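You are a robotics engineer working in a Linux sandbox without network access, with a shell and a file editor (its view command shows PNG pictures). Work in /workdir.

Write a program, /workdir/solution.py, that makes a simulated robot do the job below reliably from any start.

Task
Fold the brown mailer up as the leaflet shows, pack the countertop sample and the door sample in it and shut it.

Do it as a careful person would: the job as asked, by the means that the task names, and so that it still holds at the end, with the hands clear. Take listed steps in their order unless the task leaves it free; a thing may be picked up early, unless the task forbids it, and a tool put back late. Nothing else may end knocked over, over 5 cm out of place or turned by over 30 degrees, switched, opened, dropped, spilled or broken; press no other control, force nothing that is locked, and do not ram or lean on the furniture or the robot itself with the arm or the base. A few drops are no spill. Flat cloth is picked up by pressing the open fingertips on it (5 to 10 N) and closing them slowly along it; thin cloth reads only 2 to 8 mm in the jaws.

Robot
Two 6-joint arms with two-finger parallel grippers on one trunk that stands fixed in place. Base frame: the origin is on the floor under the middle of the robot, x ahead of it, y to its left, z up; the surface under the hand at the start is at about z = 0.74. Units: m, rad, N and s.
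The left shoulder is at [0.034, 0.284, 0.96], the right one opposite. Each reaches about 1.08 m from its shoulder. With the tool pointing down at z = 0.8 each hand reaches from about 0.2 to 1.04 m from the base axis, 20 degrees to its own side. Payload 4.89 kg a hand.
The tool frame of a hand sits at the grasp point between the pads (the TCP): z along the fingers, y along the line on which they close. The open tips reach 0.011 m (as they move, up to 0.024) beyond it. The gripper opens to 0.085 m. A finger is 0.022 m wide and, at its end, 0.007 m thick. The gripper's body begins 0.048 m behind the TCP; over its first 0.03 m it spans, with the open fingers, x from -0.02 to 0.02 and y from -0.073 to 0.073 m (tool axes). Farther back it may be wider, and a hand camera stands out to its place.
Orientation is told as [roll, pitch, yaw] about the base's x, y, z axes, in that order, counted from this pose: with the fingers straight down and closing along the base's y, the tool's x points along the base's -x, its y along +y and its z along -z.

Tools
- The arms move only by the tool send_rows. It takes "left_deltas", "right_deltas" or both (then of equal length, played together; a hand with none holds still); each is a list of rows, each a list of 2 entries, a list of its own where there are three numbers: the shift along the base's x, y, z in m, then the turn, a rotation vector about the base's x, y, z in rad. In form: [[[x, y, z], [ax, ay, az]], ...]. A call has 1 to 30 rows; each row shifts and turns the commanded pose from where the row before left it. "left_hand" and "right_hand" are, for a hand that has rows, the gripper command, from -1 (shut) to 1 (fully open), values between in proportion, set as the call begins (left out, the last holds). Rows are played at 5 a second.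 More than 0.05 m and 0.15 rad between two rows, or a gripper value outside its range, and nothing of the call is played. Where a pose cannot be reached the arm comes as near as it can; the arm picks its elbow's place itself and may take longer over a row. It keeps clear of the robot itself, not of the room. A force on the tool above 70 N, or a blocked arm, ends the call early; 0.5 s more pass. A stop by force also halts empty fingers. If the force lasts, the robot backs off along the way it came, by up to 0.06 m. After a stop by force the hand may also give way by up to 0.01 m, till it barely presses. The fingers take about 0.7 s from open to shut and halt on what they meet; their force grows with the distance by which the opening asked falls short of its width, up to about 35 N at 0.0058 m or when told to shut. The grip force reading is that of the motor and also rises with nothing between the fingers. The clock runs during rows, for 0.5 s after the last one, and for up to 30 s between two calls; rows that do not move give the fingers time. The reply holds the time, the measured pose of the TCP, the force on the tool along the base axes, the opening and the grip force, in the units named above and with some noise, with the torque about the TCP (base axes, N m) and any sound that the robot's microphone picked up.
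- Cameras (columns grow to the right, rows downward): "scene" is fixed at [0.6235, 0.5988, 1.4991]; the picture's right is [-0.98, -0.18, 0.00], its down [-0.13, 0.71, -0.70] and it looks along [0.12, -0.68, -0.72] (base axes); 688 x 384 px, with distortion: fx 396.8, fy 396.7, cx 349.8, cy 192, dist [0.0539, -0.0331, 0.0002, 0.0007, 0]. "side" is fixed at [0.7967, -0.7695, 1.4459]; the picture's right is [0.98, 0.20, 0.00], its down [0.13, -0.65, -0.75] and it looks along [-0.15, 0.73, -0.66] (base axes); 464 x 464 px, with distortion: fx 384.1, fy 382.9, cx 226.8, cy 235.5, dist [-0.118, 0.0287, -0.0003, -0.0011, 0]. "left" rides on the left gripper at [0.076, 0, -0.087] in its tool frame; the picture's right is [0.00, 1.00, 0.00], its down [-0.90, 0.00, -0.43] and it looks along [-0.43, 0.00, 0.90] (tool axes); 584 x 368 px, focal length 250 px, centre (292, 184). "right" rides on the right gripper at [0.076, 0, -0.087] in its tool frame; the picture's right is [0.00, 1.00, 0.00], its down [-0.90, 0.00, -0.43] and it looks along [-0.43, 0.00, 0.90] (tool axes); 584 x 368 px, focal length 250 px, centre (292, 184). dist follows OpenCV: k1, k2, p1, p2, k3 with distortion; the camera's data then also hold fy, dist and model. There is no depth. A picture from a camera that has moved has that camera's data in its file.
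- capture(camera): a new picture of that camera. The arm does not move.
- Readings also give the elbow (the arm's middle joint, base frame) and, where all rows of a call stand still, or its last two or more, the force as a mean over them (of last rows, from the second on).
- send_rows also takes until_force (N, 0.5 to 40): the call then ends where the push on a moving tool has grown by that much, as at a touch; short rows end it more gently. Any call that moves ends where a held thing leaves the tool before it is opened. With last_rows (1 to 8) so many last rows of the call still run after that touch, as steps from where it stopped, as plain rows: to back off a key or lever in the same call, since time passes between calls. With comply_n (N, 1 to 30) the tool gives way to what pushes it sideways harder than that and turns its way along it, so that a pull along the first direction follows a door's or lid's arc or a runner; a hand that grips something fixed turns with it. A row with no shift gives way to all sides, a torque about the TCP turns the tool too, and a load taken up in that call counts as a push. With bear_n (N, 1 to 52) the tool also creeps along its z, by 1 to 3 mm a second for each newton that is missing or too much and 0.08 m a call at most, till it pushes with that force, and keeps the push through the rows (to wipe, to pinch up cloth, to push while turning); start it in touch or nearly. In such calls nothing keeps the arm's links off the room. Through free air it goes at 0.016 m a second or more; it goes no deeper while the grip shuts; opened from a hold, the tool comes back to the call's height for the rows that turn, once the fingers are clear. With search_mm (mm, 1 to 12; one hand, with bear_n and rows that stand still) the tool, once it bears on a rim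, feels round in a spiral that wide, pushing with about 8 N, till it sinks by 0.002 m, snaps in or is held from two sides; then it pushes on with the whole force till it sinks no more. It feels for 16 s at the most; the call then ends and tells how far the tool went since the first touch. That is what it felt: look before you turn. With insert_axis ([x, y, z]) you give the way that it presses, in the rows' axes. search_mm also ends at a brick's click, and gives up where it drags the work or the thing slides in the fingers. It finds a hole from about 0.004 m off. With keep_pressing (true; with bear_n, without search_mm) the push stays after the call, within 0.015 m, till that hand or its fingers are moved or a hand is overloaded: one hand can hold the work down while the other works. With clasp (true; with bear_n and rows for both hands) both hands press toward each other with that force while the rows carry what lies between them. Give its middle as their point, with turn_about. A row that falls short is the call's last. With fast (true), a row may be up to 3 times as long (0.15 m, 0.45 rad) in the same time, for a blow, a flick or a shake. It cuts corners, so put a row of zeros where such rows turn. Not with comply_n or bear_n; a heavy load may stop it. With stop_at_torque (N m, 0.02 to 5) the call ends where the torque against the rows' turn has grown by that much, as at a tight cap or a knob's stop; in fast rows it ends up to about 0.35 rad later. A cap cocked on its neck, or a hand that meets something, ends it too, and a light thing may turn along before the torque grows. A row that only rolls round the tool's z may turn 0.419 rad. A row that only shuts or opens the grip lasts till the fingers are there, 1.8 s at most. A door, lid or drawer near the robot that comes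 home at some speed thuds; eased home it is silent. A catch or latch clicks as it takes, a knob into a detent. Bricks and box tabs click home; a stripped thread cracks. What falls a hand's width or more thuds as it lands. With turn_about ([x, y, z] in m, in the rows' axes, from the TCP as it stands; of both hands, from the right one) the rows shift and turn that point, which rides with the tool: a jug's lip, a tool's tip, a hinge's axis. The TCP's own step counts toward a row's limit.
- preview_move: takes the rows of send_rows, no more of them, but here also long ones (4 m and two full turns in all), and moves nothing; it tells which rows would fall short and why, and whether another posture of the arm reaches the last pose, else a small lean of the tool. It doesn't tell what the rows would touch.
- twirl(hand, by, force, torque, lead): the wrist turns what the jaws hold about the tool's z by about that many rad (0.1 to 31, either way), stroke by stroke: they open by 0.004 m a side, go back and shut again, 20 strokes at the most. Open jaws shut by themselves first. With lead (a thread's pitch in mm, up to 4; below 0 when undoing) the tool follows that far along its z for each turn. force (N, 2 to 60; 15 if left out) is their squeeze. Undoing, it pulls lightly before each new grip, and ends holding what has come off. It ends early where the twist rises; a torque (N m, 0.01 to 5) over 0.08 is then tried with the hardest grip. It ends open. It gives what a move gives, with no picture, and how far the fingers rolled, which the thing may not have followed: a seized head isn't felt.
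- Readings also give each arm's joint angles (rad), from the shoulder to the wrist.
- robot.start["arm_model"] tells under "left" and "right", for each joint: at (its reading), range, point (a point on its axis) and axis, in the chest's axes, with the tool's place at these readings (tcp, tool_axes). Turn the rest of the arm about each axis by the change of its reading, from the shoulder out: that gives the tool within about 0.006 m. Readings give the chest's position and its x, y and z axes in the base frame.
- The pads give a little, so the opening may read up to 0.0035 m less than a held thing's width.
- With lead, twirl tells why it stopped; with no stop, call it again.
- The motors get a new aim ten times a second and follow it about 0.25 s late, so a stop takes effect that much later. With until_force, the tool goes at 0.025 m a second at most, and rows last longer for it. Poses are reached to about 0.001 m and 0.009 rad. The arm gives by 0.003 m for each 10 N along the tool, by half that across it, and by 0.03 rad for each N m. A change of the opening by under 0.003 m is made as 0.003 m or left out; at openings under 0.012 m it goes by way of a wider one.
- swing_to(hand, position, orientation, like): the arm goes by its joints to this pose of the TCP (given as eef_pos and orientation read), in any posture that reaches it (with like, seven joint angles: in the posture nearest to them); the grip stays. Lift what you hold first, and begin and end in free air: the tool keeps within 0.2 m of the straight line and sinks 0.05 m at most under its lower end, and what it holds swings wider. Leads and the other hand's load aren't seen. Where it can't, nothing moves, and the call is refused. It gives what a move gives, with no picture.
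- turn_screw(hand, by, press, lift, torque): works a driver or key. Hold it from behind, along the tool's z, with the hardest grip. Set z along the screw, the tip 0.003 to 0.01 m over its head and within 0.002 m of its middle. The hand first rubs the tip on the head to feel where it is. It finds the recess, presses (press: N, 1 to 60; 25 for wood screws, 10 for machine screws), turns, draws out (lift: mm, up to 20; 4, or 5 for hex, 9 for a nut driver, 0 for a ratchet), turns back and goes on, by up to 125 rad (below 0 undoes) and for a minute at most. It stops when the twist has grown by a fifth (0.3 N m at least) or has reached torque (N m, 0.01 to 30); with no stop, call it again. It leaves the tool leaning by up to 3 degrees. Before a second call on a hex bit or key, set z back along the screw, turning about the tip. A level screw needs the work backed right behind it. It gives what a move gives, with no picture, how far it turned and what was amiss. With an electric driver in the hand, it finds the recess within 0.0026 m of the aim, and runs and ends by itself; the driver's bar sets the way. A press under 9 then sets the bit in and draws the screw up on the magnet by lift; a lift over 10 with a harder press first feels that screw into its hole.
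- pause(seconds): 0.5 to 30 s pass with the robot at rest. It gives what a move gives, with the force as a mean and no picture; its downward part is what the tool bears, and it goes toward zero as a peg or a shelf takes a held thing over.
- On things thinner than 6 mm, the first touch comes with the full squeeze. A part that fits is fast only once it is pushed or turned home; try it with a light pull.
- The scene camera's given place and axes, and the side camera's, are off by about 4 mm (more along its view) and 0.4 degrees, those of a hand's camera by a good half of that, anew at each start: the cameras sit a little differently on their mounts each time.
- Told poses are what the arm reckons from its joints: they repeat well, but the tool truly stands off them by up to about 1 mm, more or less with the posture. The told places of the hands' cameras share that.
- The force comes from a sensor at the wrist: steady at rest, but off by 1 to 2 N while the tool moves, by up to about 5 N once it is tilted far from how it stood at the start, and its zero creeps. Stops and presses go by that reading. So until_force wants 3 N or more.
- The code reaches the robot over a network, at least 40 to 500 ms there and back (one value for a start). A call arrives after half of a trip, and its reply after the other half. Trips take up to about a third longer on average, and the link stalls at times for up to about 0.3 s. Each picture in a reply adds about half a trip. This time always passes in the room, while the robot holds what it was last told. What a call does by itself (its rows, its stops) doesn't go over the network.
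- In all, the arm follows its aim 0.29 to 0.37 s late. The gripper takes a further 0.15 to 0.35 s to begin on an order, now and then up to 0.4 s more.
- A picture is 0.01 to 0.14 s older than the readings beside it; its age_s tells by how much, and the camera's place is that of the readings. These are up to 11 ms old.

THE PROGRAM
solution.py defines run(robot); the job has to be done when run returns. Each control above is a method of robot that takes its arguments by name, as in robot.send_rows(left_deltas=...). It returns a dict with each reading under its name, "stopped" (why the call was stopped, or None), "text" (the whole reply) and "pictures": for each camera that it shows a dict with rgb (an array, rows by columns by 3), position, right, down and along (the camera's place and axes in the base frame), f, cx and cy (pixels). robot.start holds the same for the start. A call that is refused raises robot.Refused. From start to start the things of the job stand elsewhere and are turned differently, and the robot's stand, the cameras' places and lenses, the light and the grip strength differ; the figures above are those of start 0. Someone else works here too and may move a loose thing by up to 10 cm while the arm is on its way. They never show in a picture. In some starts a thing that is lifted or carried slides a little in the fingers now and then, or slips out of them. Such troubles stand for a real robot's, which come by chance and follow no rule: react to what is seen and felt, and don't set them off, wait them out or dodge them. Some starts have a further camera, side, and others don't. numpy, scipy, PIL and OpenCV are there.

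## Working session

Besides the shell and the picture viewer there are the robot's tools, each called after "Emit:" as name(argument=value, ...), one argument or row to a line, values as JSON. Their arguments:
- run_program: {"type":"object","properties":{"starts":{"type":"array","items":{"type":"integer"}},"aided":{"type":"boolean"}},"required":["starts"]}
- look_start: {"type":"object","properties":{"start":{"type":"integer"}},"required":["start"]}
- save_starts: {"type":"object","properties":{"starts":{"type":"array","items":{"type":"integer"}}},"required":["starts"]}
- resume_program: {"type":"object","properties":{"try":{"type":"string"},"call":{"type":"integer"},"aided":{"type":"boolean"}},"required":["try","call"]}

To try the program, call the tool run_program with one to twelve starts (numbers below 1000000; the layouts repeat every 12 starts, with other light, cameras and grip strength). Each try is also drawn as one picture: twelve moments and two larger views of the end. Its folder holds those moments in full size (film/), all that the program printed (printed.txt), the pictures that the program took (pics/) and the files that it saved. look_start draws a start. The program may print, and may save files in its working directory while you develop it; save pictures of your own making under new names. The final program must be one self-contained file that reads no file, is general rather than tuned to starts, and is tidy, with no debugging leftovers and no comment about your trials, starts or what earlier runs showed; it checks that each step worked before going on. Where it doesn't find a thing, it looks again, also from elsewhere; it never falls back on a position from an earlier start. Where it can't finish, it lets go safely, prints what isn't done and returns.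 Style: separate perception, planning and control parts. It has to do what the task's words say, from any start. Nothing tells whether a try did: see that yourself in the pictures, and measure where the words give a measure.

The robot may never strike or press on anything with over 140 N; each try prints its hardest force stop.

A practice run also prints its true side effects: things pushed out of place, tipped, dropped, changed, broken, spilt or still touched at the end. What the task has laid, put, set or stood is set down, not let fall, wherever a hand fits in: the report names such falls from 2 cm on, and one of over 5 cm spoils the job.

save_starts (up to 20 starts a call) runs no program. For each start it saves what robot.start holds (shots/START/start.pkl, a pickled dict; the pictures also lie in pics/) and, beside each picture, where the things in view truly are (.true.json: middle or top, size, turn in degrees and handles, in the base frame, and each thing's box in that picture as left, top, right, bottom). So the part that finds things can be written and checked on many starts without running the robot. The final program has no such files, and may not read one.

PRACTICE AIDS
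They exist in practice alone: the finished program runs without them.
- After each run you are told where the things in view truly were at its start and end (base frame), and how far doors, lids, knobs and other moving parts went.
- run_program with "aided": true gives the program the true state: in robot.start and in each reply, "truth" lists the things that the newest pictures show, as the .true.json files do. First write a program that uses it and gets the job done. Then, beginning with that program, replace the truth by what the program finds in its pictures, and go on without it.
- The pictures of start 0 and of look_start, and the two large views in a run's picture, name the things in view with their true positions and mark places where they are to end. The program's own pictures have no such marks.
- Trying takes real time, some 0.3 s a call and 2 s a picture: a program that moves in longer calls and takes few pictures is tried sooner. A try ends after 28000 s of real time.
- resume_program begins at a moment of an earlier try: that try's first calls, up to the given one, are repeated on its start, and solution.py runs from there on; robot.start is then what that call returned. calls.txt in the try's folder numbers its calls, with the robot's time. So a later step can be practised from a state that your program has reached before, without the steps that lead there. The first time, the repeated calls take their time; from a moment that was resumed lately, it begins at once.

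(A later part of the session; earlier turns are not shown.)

View /workdir/runs/038_start2/film.png

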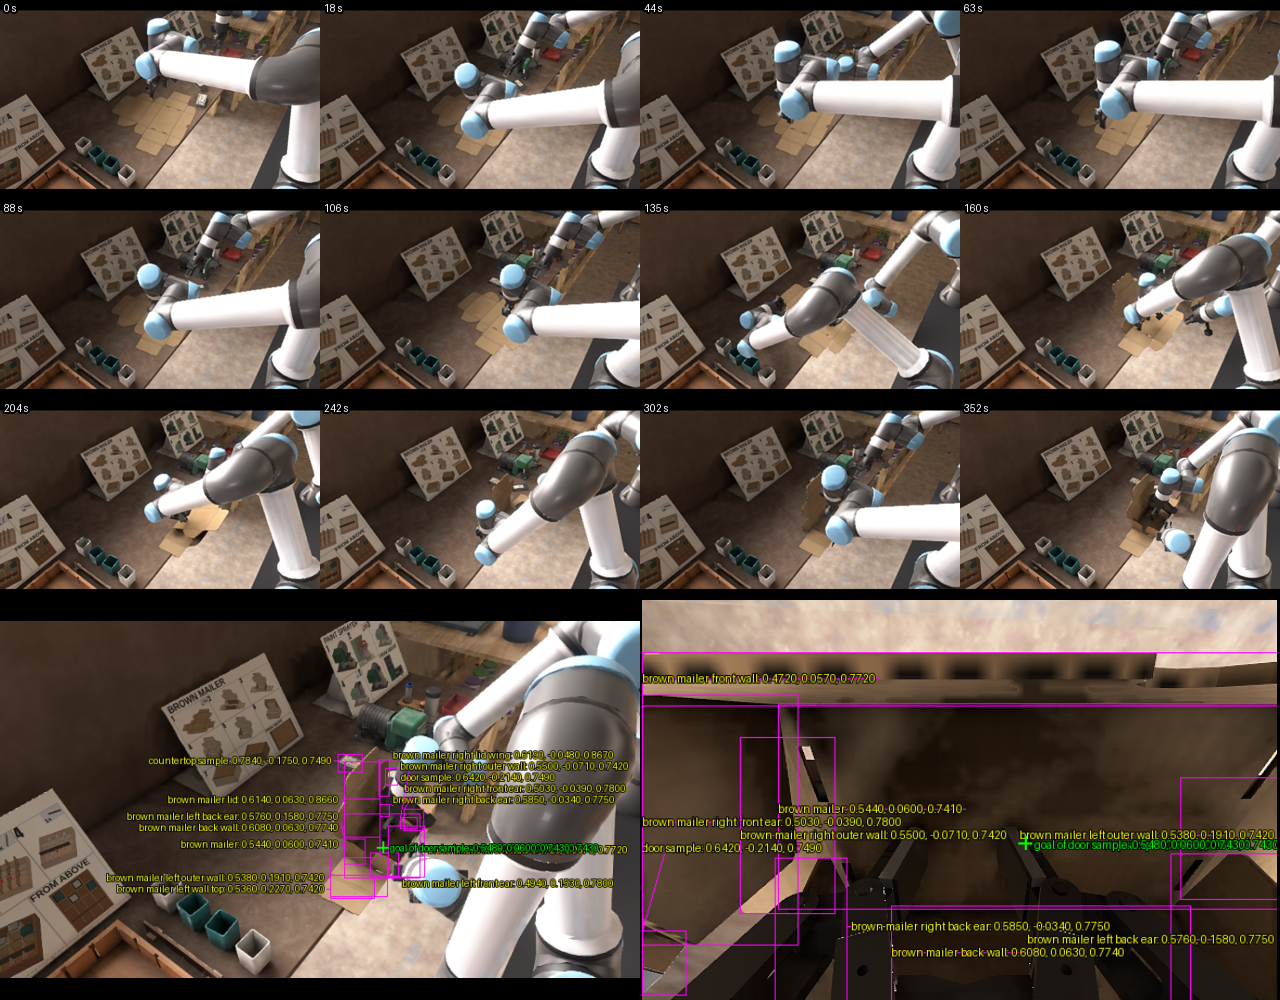

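```bash
cd /workdir && ls && wc -l src/* && cat src/1_model.py src/2_see.py
```

```text
dev
lg
mk
pics
runs
shots
solution.py
src
start0
v
  216 src/1_model.py
  481 src/2_see.py
  285 src/3_plan.py
  508 src/4_control.py
  343 src/5_job.py
 1833 total
"""Fold the brown mailer, pack the two samples in it and shut it.

Lengths are in mm, angles in degrees, forces in N.  The mailer's own frame has its origin
under the middle of the base panel, u toward the lid, v to the left and z up.

Parts: shapes (geometry, mailer, gripper), perception, planning, control, the job.
"""
import copy
import itertools
from collections import namedtuple

import cv2
import numpy as np
from scipy import ndimage
from scipy.spatial.transform import Rotation


class Trouble(Exception):
    """A step that did not go as it should."""


# ======================================================================================
# Shapes
# ======================================================================================

HANDS = ("left", "right")
SIDE = {"left": 1, "right": -1}
OTHER = {"left": "right", "right": "left"}
Pose = namedtuple("Pose", "p R")


def vec(*numbers):
    return np.array(numbers, float)


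def sin(angle):
    return np.sin(np.radians(angle))


def cos(angle):
    return np.cos(np.radians(angle))


def heading(direction):
    return float(np.degrees(np.arctan2(direction[1], direction[0])))


def wrap(angle, period=360):
    return (angle + period / 2) % period - period / 2


def unit(a):
    return a / np.linalg.norm(a, axis=-1, keepdims=True)


def rot(axis, angle):
    """Rotation matrix about a unit axis."""
    x, y, z = axis
    cross = np.array([[0, -z, y], [z, 0, -x], [-y, x, 0]], float)
    return np.eye(3) + sin(angle) * cross + (1 - cos(angle)) * cross @ cross


def rx(angle):
    return rot((1, 0, 0), angle)


def ry(angle):
    return rot((0, 1, 0), angle)


def rz(angle):
    return rot((0, 0, 1), angle)


def turn_between(start, end):
    """Rotation vector (rad) from one orientation to another."""
    return Rotation.from_matrix(end @ start.T).as_rotvec()


DOWN = np.diag([-1.0, 1.0, -1.0])
UP = vec(0, 0, 1)
FINGER_WIDTH, FINGER_THICKNESS, FULL_OPENING = 22.0, 7.0, 85.0


def pointing(azimuth, dip, roll=0):
    """Tool orientation whose fingers point along an azimuth, dipped below the level."""
    return rz(azimuth) @ ry(dip - 90) @ DOWN @ rz(roll)


def tip_length(opening):
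    """How far the fingertips reach beyond the TCP; they swing on an arc."""
    return np.sqrt(57.5 ** 2 - (opening / 2 - 5.5) ** 2) - 33


def tip_bulge(R, normal, opening):
    """How far the outermost fingertip corner stands from the tips' middle along a normal."""
    return (FINGER_WIDTH / 2 * abs(normal @ R[:, 0])
            + (opening / 2 + FINGER_THICKNESS) * abs(normal @ R[:, 1]))


def block(x, y, z):
    return np.array(list(itertools.product(x, y, z)), float)


def gripper_parts(opening):
    """Corners of the fingers, their links and the palm, in tool axes."""
    y, tip = opening / 2, tip_length(opening)
    finger = np.vstack([block((-11, 11), (y, y + 7), (tip,)),
                        block((-11, 11), (y, y + 13), (tip - 12, tip - 38))])
    knuckle = block((-14, 14), (y + 1, y + 31), (tip - 39, tip - 57))
    link = np.vstack([block((-19, 19), (y + 2, y + 14), (tip - 44,)), block((-19, 19), (7, 20), (-80,))])
    half = [finger, knuckle, link]
    return half + [part * (1, -1, 1) for part in half] + [block((-15, 15), (-25, 25), (-80, -50))]


def backed_off(pose, distance):
    return Pose(pose.p - pose.R[:, 2] * distance, pose.R)


def raised(pose, height):
    return Pose(pose.p + UP * height, pose.R)


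class Frame:
    """An upright frame on the table; it turns local fingertip places into tool poses."""

    def __init__(self, origin, yaw):
        self.origin, self.yaw = vec(*origin), float(yaw)
        self.axes = rz(yaw)

    def world(self, points):
        return np.asarray(points, float) @ self.axes.T + self.origin

    def local(self, points):
        return (np.asarray(points, float) - self.origin) @ self.axes

    def shifted(self, pose, *shift):
        return Pose(pose.p + self.axes @ vec(*shift), pose.R)

    def tips_at(self, point, R, opening=0):
        """The middle between the fingertips at a point."""
        R = self.axes @ R
        return Pose(self.world(point) - R[:, 2] * tip_length(opening), R)

    def tips_over(self, u, v, z, R, opening=0):
        """The lowest fingertip corner at height z."""
        return self.tips_at((u, v, z + tip_bulge(R, UP, opening)), R, opening)

    def tips_against(self, point, normal, R):
        """Shut fingertips touching the card at a point; the normal faces the fingers."""
        return self.tips_at(point + normal * (CARD / 2 + tip_bulge(R, normal, 0)), R)


CARD = 2.8
HALF_U, HALF_V, WALL, LID, FLAP = 61.5, 98.0, 65.5, 118.0, 58.5
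SAMPLE = vec(100, 50, 19)
Panel = namedtuple("Panel", "parent hinge axis outline")


def mailer_panels():
    """The flat blank: each panel with its parent, its crease and its outline."""
    def strip(u0, u1, v0, v1):
        return [(u0, v0), (u1, v0), (u1, v1), (u0, v1)]

    flap_side = [(245, 82), (285, 82), (298, 76.5), (303.8, 63)]
    ear = [(63.5, 94), (124.2, 94), (122.3, 125), (109, 152), (67, 152), (63.5, 148)]
    wing = [(129.5, 86.5), (239, 86.5), (219.7, 142.4), (180, 142.4), (160, 131), (146.5, 119.5),
            (137.7, 109.4), (131.7, 99.6)]
    panels = {
        "base": (None, (0, 0), (0, 1), strip(-HALF_U, HALF_U, -HALF_V, HALF_V)),
        "front wall": ("base", (-HALF_U, 0), (0, 1), strip(-126, -HALF_U, -94, 94)),
        "back wall": ("base", (HALF_U, 0), (0, -1), strip(HALF_U, 127, -94, 94)),
        "lid": ("back wall", (127, 0), (0, -1), strip(127, 245, -86.5, 86.5)),
        "tuck flap": ("lid", (245, 0), (0, -1),
                      [(u, -v) for u, v in flap_side] + flap_side[::-1]),
    }
    for hand, side in SIDE.items():
        for name, parent, crease, outline in (
                ("back ear", "back wall", 94, ear),
                ("front ear", "front wall", 94, [(-u, v) for u, v in ear]),
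                ("wing", "lid", 86.5, wing),
                ("outer wall", "base", HALF_V, strip(-62.5, 62.5, HALF_V, 162.5)),
                ("wall top", hand + " outer wall", 162.5, strip(-58.5, 58.5, 162.5, 170)),
                ("inner wall", hand + " wall top", 170,
                 [(-58.5, 170), (58.5, 170), (56.5, 233), (-56.5, 233)])):
            panels[f"{hand} {name}"] = (parent, (0, side * crease), (side, 0),
                                        [(u, side * v) for u, v in outline])
    return {name: Panel(parent, vec(*hinge, CARD / 2), vec(*axis, 0), np.array(outline, float))
            for name, (parent, hinge, axis, outline) in panels.items()}


PANELS = mailer_panels()
BLANK_CORNERS = np.vstack([np.c_[p.outline, np.zeros(len(p.outline))] for p in PANELS.values()])


class Mailer(Frame):
    """The mailer's place and the angle of each crease (0 is flat)."""

    def __init__(self, origin, yaw, folds=None):
        super().__init__(origin, yaw)
        self.folds = {**{name: 0.0 for name in PANELS}, **(folds or {})}

    def folded(self, folds):
        return Mailer(self.origin, self.yaw, {**self.folds, **folds})

    def placements(self):
        """For each panel the rotation and shift that take its flat points into the room."""
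        placed = {None: (self.axes, self.origin)}
        for name, panel in PANELS.items():
            R, t = placed[panel.parent]
            fold = rot(panel.axis, self.folds[name])
            placed[name] = (R @ fold, t + R @ (panel.hinge - fold @ panel.hinge))
        del placed[None]
        return placed


# ======================================================================================
# Perception
# ======================================================================================

# The table: a frame on its front edge, its free cells, each cell's distance to a standing
# thing, and how much higher than that frame each hand feels the top.
Table = namedtuple("Table", "frame free room touch")
Fit = namedtuple("Fit", "values support")
CELL = 4.0


class View:
    """One picture, its camera and the colour cues drawn from it."""

    def __init__(self, picture, mount, tool=None, opening=FULL_OPENING):
        self.rgb = np.asarray(picture["rgb"], np.float32)
        self.told = Pose(vec(*picture["position"]) * 1000,
                         np.array([picture["right"], picture["down"], picture["along"]]).T)
        self.focal = vec(picture["f"], picture.get("fy", picture["f"]))
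        self.centre = vec(picture["cx"], picture["cy"]) - 0.5
        self.radial = picture.get("dist", (0, 0))[:2]
        self.mount = mount
        red, green, blue = np.log(cv2.GaussianBlur(self.rgb, (0, 0), 1.0) + 6).transpose(2, 0, 1)
        self.chroma = np.dstack([red - green, green - blue])
        self.brightness = (red + green + blue) / 3
        self.usable = np.ones(self.rgb.shape[:2], np.float32)
        if tool is not None:
            for part in gripper_parts(opening):
                hull = cv2.convexHull(self.project(part @ tool.R.T + tool.p).astype(np.int32))
                cv2.fillConvexPoly(self.usable, hull, 0)
            self.usable = cv2.erode(self.usable, np.ones((15, 15), np.uint8))

    def camera(self):
        """The told camera pose, corrected by how the camera sits on its mount."""
        tilt = Rotation.from_rotvec(self.mount[3:], degrees=True).as_matrix()
        return Pose(self.told.p + self.told.R @ self.mount[:3], self.told.R @ tilt)

    def project(self, points):
        place, axes = self.camera()
        seen = (points - place) @ axes
        flat = seen[..., :2] / np.maximum(seen[..., 2:], 1)
        r2 = np.minimum((flat ** 2).sum(-1, keepdims=True), 2)
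        return flat * (1 + self.radial[0] * r2 + self.radial[1] * r2 ** 2) * self.focal + self.centre

    @staticmethod
    def read(image, pixels):
        """Image values at a two-dimensional array of pixel places; zero outside."""
        return cv2.remap(image, np.clip(pixels, -9, 9999).astype(np.float32), None, cv2.INTER_LINEAR)

    def through(self, corners):
        """The same view, but only what shows through a window with these corners."""
        window, part = np.zeros_like(self.usable), copy.copy(self)
        cv2.fillConvexPoly(window, self.project(corners).astype(np.int32), 1)
        part.usable = self.usable * window
        return part

    def from_above(self, image, grid):
        """An image laid onto a grid of points, and where that is valid."""
        pixels = self.project(grid)
        return self.read(image, pixels), self.read(self.usable, pixels) > 0.99


def table_grid(frame, z=0.0, u=(-300, 700), v=(-900, 900), cell=CELL):
    us, vs = np.meshgrid(np.arange(*u, cell), np.arange(*v, cell), indexing="ij")
    return frame.world(np.dstack([us, vs, np.full_like(us, z)]))


def stamp(shape, polygons, origin, cell=CELL):
    """Mask of (u, v) polygons on a grid whose first cell lies at origin."""
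    mask = np.zeros(shape, np.uint8)
    for polygon in polygons:
        corners = (np.asarray(polygon)[:, :2] - origin)[:, ::-1] / cell
        cv2.fillPoly(mask, [np.round(corners * 16).astype(np.int32)], 1, shift=4)
    return mask > 0


def best_matches(evidence, polygons, turns, rim, cell, count):
    """Cells and turns at which polygons cover high evidence with low evidence round them."""
    half = int((max(np.linalg.norm(p, axis=1).max() for p in polygons) + rim) / cell) + 1
    scores = []
    for turn in turns:
        inside = stamp((2 * half + 1,) * 2, [p @ rz(turn)[:2, :2].T for p in polygons],
                       -half * cell, cell)
        ring = ~inside & (ndimage.distance_transform_edt(~inside) * cell <= rim)
        kernel = (inside / inside.sum() - ring / ring.sum()).astype(np.float32)
        scores.append(cv2.filter2D(evidence.astype(np.float32), -1, kernel, borderType=cv2.BORDER_CONSTANT))
    top, turn = np.max(scores, 0), np.argmax(scores, 0)
    peaks = np.argwhere(top == ndimage.maximum_filter(top, 21))
    peaks = sorted(map(tuple, peaks), key=lambda peak: -top[peak])[:count]
    return [(peak, turns[turn[peak]]) for peak in peaks]


class Plates:
    """Flat convex plates of one thickness, with points along their rims."""

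    def __init__(self, outlines, thickness, spacing):
        self.thickness, self.sides = thickness, []
        owners, points, outward = [], [], []
        for k, outline in enumerate(outlines):
            runs = np.roll(outline, -1, 0) - outline
            normals = unit(runs[:, ::-1] * (1, -1))
            normals *= np.sign(((outline - outline.mean(0)) * normals).sum(1, keepdims=True))
            self.sides.append((normals, (outline * normals).sum(1)))
            for corner, run, normal in zip(outline, runs, normals):
                count = int(np.linalg.norm(run) / spacing)
                for share in np.arange(1, count) / max(count, 1):
                    owners.append(k)
                    points.append([*(corner + run * share), thickness / 2])
                    outward.append([*normal, 0])
        self.owners, self.points, self.outward = map(np.array, (owners, points, outward))

    def placed(self, placements):
        """Rim points, their outward directions and their plates' normals in the room."""
        R = np.array([R for R, _ in placements])[self.owners]
        t = np.array([t for _, t in placements])[self.owners]
        return (np.einsum("nij,nj->ni", R, self.points) + t,
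                np.einsum("nij,nj->ni", R, self.outward), R[:, :, 2])

    def distances(self, placements, eye, rays):
        """How far each ray from the eye runs till it meets each plate; inf for a miss."""
        lengths = np.full((len(placements), len(rays)), np.inf)
        for k, ((R, t), (normals, offsets)) in enumerate(zip(placements, self.sides)):
            start, along = (eye - t) @ R, rays @ R
            length = (self.thickness / 2 - start[2]) / (along[:, 2] + 1e-9)
            met = start[:2] + along[:, :2] * length[:, None]
            hit = (length > 0) & (met @ normals.T <= offsets + 0.7).all(1)
            lengths[k, hit] = length[hit]
        return lengths

    def gaps(self, placements, points):
        """Rough distance from each point to the nearest plate."""
        gaps = []
        for (R, t), (normals, offsets) in zip(placements, self.sides):
            flat = (points - t) @ R
            beyond = (flat[:, :2] @ normals.T - offsets).max(1)
            above = np.abs(flat[:, 2] - self.thickness / 2) - self.thickness / 2
            gaps.append(np.hypot(np.maximum(beyond, 0), np.maximum(above, 0)))
        return np.min(gaps, 0)


MAILER_PLATES = Plates([panel.outline for panel in PANELS.values()], CARD, 6)
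SAMPLE_OUTLINE = np.array([(-1, -1), (1, -1), (1, 1), (-1, 1)]) * SAMPLE[:2] / 2
# The countertop sample is grey all over; of the door sample only the top face is.
SAMPLE_PLATES = {"countertop sample": Plates([SAMPLE_OUTLINE], SAMPLE[2], 3),
< truncated lines 379-418 >
....5, 0, 1.5)], 0) for way in (1, -1))
        return behind - ahead, (behind + ahead) / 2

    change, level = step(view.rgb, 0.8)
    contrast = np.linalg.norm(change, axis=2) / (np.linalg.norm(level, axis=2).mean(1, keepdims=True) + 20)
    tint = np.clip(step(view.chroma, 2.0)[0] @ hue / 0.15, 0, 1.5)
    strength = np.sqrt(contrast / 0.15) * np.where(rims.outer[:, None], tint, 0.8)
    return strength * (view.read(view.usable, lines) > 0.99)


def find_edges(view, rims, reach, hue):
    """For each rim point the offset of the likeliest edge within reach, and a weight for it."""
    offsets = np.arange(-reach, reach + 0.1, 0.5)
    strength = edge_strength(view, rims, offsets, hue)
    best = (strength * (1 - 0.35 * (offsets / reach) ** 2))[:, 1:-1].argmax(1) + 1
    before, peak, after = (strength[np.arange(len(best)), best + k] for k in (-1, 0, 1))
    shift = np.clip((after - before) / (2 * np.maximum(2 * peak - before - after, 1e-6)), -1, 1)
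    return offsets[best] + 0.5 * shift, np.clip((peak - 0.3) / 0.5, 0, 1)


def fit_plates(views, plates, arrange, start, spread, hue, reaches):
    """Tune values till the plates placed by arrange(values) lie on the pictures' edges.

    spread tells how far each value is expected to lie from start.  The support is, for each
    plate, the count of rim points with an edge on them and the count of those in view.
    """
    values = vec(*start)
    for reach in reaches:
        placements = arrange(values)
        rims = [(view, visible_rims(view, plates, placements)) for view in views]
        rims = [(view, rim) for view, rim in rims if len(rim.index)]
        if not rims:
            return Fit(values, np.zeros((len(placements), 2)))
        found, weights = np.hstack([find_edges(view, rim, reach, hue) for view, rim in rims])

        def misses(trial):
            points, _, normals = plates.placed(arrange(trial))
            return np.hstack([((view.project(points[rim.index] + normals[rim.index] * rim.face[:, None])
                                - rim.pixels) * rim.normals).sum(1) for view, rim in rims]) - found

        miss = misses(values)
        slopes = np.array([misses(values + nudge) - miss for nudge in np.diag(spread) / 100]).T * 100
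        change = np.zeros(len(values))
        for scale in (reach / 2, reach / 3, reach / 4, reach / 4):
            trust = weights / (1 + ((miss + slopes @ change) / scale) ** 2) ** 2 / 6
            change = -np.linalg.solve(slopes.T * trust @ slopes + np.eye(len(values)),
                                      slopes.T * trust @ miss + (values - start) / spread)
        values = values + change * spread
    on_edge = (weights > 0.3) & (np.abs(misses(values)) < 1.5)
    owners = np.hstack([plates.owners[rim.index] for _, rim in rims])
    return Fit(values, np.c_[np.bincount(owners, on_edge, len(placements)),
                             np.bincount(owners, minlength=len(placements))])


def share_supported(fit):
    return fit.support[:, 0].sum() / max(fit.support[:, 1].sum(), 40)


CARD_HUE, GREY_HUE = vec(-0.5, 1.0), vec(-0.7, -0.7)


def mean_from_above(views, images, grid):
    laid = [view.from_above(image, grid) for view, image in zip(views, images)]
    count = sum(valid for _, valid in laid)
    return sum(image * valid for image, valid in laid) / np.maximum(count, 1), count > 0


def spot_blank(views, table_z):
    """The flat blank, searched for over the whole table; None if it isn't in the pictures."""
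    grid = table_grid(Frame((600, 0, table_z), 0), cell=6)
    cues = []
    for view in views:
        cue = (view.chroma @ CARD_HUE).astype(np.float32)
        laid, valid = view.from_above(cue, grid)
        cues.append(np.clip(cue - np.median(laid[valid]), -0.1, 0.25))
    evidence, _ = mean_from_above(views, cues, grid)
    outlines = [panel.outline for panel in PANELS.values()]
    fits = [refine_mailer(views, Mailer(grid[cell], yaw), {}, 15)
            for cell, yaw in best_matches(evidence, outlines, range(-180, 180, 5), 24, 6, 6)]
    return max(fits, key=lambda found: found[1].support[:, 0].sum())


def refine_mailer(views, guess, loose, doubt=6.0):
    """Fit the mailer's place and the loose creases near a guess; gives the mailer and the fit."""
    def mailer(values):
        return Mailer((*values[:2], guess.origin[2]), values[2],
                      {**guess.folds, **dict(zip(loose, values[3:]))})

    fit = fit_plates(views, MAILER_PLATES, lambda values: list(mailer(values).placements().values()),
                     vec(*guess.origin[:2], guess.yaw, *[guess.folds[name] for name in loose]),
                     vec(doubt, doubt, doubt / 2, *[loose[name] for name in loose]),
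                     CARD_HUE, (12, 8, 5, 3, 3))
    return mailer(fit.values), fit


def edge_score(views, mailer):
    """How well the mailer's rims lie on edges: each rim point counts for or against."""
    placements, score = list(mailer.placements().values()), 0
    for view in views:
        rims = visible_rims(view, MAILER_PLATES, placements)
        if len(rims.index):
            strength = edge_strength(view, rims, np.arange(-2, 2.1), CARD_HUE).max(1)
            score += (np.minimum(strength, 0.9) - 0.55).sum()
    return score


def likely_places(views, mailer, count=4):
    """Places within a hand's width at which the mailer's outline borders on card colour."""
    placements = list(mailer.placements().values())
    points = mailer.local(MAILER_PLATES.placed(placements)[0])
    shifts, turns = table_grid(mailer, 0, (-130, 131), (-130, 131), 10), np.arange(-36, 37, 6)
    scores = np.zeros((len(turns), *shifts.shape[:2]))
    for view in views:
        rims = visible_rims(view, MAILER_PLATES, placements)
        cue = cv2.GaussianBlur((view.chroma @ CARD_HUE).astype(np.float32), (0, 0), 3)
        for k, turn in enumerate(turns if rims.outer.any() else ()):
            moved = points[rims.index[rims.outer]] @ rz(mailer.yaw + turn).T + shifts.reshape(-1, 1, 3)
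            pixels, across = view.project(moved), rims.normals[rims.outer] * 6
            valid = view.read(view.usable, pixels - across) * view.read(view.usable, pixels + across)
            step = view.read(cue, pixels - across) - view.read(cue, pixels + across)
            scores[k] += (np.clip(step, -0.15, 0.15) * valid).sum(1).reshape(shifts.shape[:2])
    peaks = map(tuple, np.argwhere(scores == ndimage.maximum_filter(scores, 5)))
    return [Mailer(shifts[peak[1:]], mailer.yaw + turns[peak[0]], mailer.folds)
            for peak in sorted(peaks, key=lambda peak: -scores[peak])[:count]]


def read_mailer(views, before, expected):
    """The mailer after work on some creases, whether or not they went as expected."""
    loose = {name: 8 if name in expected else 2 for name, angle in before.folds.items()
             if name in expected or abs(angle) > 5}

    def best_of(guesses):
        return max((refine_mailer(views, guess, loose) for guess in guesses),
                   key=lambda found: edge_score(views, found[0]))

    guesses = [before.folded(expected), before]
    mailer, fit = best_of(guesses)
    if share_supported(fit) < 0.62:
        mailer, fit = best_of([mailer] + [place for guess in guesses for place in likely_places(views, guess)])
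    for name in (name for name in PANELS if name in expected):
        low, high = sorted((before.folds[name], expected[name]))
        rival = max((mailer.folded({name: angle}) for angle in np.arange(low - 20, high + 30, 4)),
                    key=lambda trial: edge_score(views, trial))
        if abs(rival.folds[name] - mailer.folds[name]) > 6:
            mailer, fit = best_of([mailer, rival])
    return mailer, fit


def calibrate(views, mounts, blank):
    """Find how the hand cameras sit on their mounts from views of the flat blank."""
    def arrange(values):
        mounts["left"][:], mounts["right"][:] = values[3:9], values[9:]
        return list(Mailer((*values[:2], blank.origin[2]), values[2]).placements().values())

    fit = fit_plates(views, MAILER_PLATES, arrange, vec(*blank.origin[:2], blank.yaw, *[0] * 12),
                     vec(10, 10, 3, *[2.5, 2.5, 2.5, 0.3, 0.3, 0.3] * 2), CARD_HUE, (8, 5, 3, 3, 3))
    arrange(fit.values)
    return Mailer((*fit.values[:2], blank.origin[2]), fit.values[2]), fit


def find_table_edge(views, blank):
    """A frame on the table's front edge, u pointing into the table."""
    best = (0, None)
    for yaw in np.arange(-12, 12.1, 0.5):
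        frame = Frame((0, blank.origin[1], blank.origin[2]), yaw)
        grid = table_grid(frame, u=(300, blank.origin[0] + 40), v=(-450, 450), cell=2)[:, ::6]
        steps, counts = 0, 0
        for view in views:
            laid, valid = view.from_above(view.brightness, np.ascontiguousarray(grid))
            valid = valid[2:] & valid[:-2]
            steps = steps + (np.minimum(np.abs(laid[2:] - laid[:-2]), 0.3) * valid).sum(1)
            counts = counts + valid.sum(1)
        line = ndimage.gaussian_filter1d(steps / np.maximum(counts, 40), 0.7)
        if line.max() > best[0]:
            best = (line.max(), Frame(frame.world((302 + 2 * line.argmax(), 0, 0)), yaw))
    return best[1] if best[0] > 0.08 else None


def footprint(frame, polygons, margin=0):
    """Cells of the frame's table grid within a margin of polygons in the room."""
    grid = table_grid(frame)
    covered = stamp(grid.shape[:2], [frame.local(polygon) for polygon in polygons],
                    frame.local(grid[0, 0])[:2])
    return ndimage.distance_transform_edt(~covered) * CELL <= margin


def outlines_of(mailer):
    return [np.c_[panel.outline, np.zeros(len(panel.outline))] @ R.T + t
            for panel, (R, t) in zip(PANELS.values(), mailer.placements().values())]


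def outline_of(sample):
    return sample.world(np.c_[SAMPLE_OUTLINE, np.zeros(4)])


def table_colours(views, frame, blank):
    """The chroma of the bare table in each view, taken from round the blank."""
    grid = table_grid(frame)
    ring = (footprint(frame, outlines_of(blank), 60) & ~footprint(frame, outlines_of(blank), 12)
            & (frame.local(grid)[..., 0] > 10))
    laid = [view.from_above(view.chroma, grid) for view in views]
    overall = np.median(np.vstack([chroma[valid & ring] for chroma, valid in laid]), 0)
    return [np.median(chroma[valid & ring], 0) if (valid & ring).sum() > 200 else overall
            for chroma, valid in laid]


def bare_table(views, frame, blank):
    """Cells that at least one view shows as plain, table-coloured surface."""
    grid = table_grid(frame)
    bare = np.zeros(grid.shape[:2], bool)
    for view, colour in zip(views, table_colours(views, frame, blank)):
        smooth = cv2.GaussianBlur(view.brightness, (0, 0), 1)
        busy = np.hypot(*np.gradient(smooth)) > 0.05
        odd = np.linalg.norm(cv2.GaussianBlur(view.chroma, (0, 0), 1) - colour, axis=2) > 0.12
        laid, valid = view.from_above((busy | odd).astype(np.float32), grid)
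        bare |= ndimage.binary_opening(valid & (laid < 0.5), np.ones((5, 5)))
    return bare & (frame.local(grid)[..., 0] > 0)


def map_table(views, frame, blank, samples, touch):
    """The table with the blank and the samples thought away."""
    loose = footprint(frame, outlines_of(blank), 12)
    for sample in samples:
        loose |= footprint(frame, [outline_of(sample)], 10)
    on_table = frame.local(table_grid(frame))[..., 0] > 12
    taken = ndimage.binary_opening(on_table & ~loose & ~bare_table(views, frame, blank), np.ones((3, 3)))
    return Table(frame, on_table & ~taken, ndimage.distance_transform_edt(~taken) * CELL, touch)


def refine_sample(views, name, guess, reaches=(8, 5, 3, 3)):
    """Fit a sample that lies flat near a guess; gives its frame and the share of rim found."""
    plates = SAMPLE_PLATES[name]
    lift = guess.origin[2] + SAMPLE[2] - plates.thickness
    fit = fit_plates(views, plates, lambda values: [(rz(values[2]), vec(*values[:2], lift))],
                     vec(*guess.origin[:2], guess.yaw), vec(8, 8, 8), GREY_HUE, reaches)
    return Frame((*fit.values[:2], guess.origin[2]), fit.values[2]), share_supported(fit)


def name_sample(views, sample):
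    """Tell the samples by their tops: a white label on a dark face or on a pale one."""
    top = table_grid(sample, SAMPLE[2], (-70, 71), (-45, 46), 2)
    u, v = np.abs(sample.local(top))[..., :2].transpose(2, 0, 1)
    zones = ((u < 16) & (v < 10), (u > 25) & (u < 46) & (v < 22), (u > 60) | (v > 37))
    levels = []
    for view in views:
        laid, valid = view.from_above(view.brightness, top)
        if all(valid[zone].mean() > 0.45 for zone in zones):
            levels.append([np.percentile(laid[zone & valid], share)
                           for zone, share in zip(zones, (75, 35, 50))])
    if not levels:
        return None
    label, ends, around = np.median(levels, 0)
    if label - around < 0.15:
        return None
    return "door sample" if label - ends > 0.46 else "countertop sample"


def spot_samples(views, frame, u=(-40, 480), v=(-800, 800), count=12):
    """The samples that lie flat in a part of a frame's plane, by name."""
    grid = table_grid(frame, SAMPLE[2], u, v)
    cues = []
    for view in views:
        cue = (view.chroma @ GREY_HUE).astype(np.float32)
        laid, valid = view.from_above(cue, grid)
        cues.append(np.clip(cue - np.median(laid[valid] if valid.any() else 0), 0, 0.2))
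    evidence, _ = mean_from_above(views, cues, grid)
    found = {}
    for cell, turn in best_matches(evidence, [SAMPLE_OUTLINE], range(-90, 90, 10), 16, CELL, count):
        guess = Frame(grid[cell] - UP * SAMPLE[2], frame.yaw + turn)
        for name in SAMPLE_PLATES:
            sample, share = refine_sample(views, name, guess)
            if share > found.get(name, (None, 0.5))[1] and name_sample(views, sample) == name:
                found[name] = (sample, share)
    return {name: sample for name, (sample, _) in found.items()}


def samples_inside(views, box):
    """The samples that lie flat on the box's floor."""
    rim = box.world([(u * (HALF_U - 2), v * (HALF_V - 10), WALL) for u, v in ((-1, -1), (1, -1), (1, 1), (-1, 1))])
    return spot_samples([view.through(rim) for view in views], Frame(box.world((0, 0, CARD)), box.yaw),
                        (-100, 100), (-130, 130), 6)


def refine_held(view, name, tool, held):
    """A sample's pose in the tool's frame; it may have slid or tipped between the pads."""
    plates = SAMPLE_PLATES[name]

    def pose(values):
        return Pose(held.p + held.R @ vec(values[0], 0, values[1]), held.R @ ry(values[2]))

    def arrange(values):
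        place, R = pose(values)
        return [(tool.R @ R, tool.p + tool.R @ (place + R[:, 2] * (SAMPLE[2] - plates.thickness)))]

    fit = max((fit_plates([view], plates, arrange, vec(shift, 0, 0), vec(8, 4, 6), GREY_HUE, (16, 10, 6, 4))
               for shift in (0, -12, 12)), key=lambda fit: fit.support[0, 0])
    return pose(fit.values), share_supported(fit)
```

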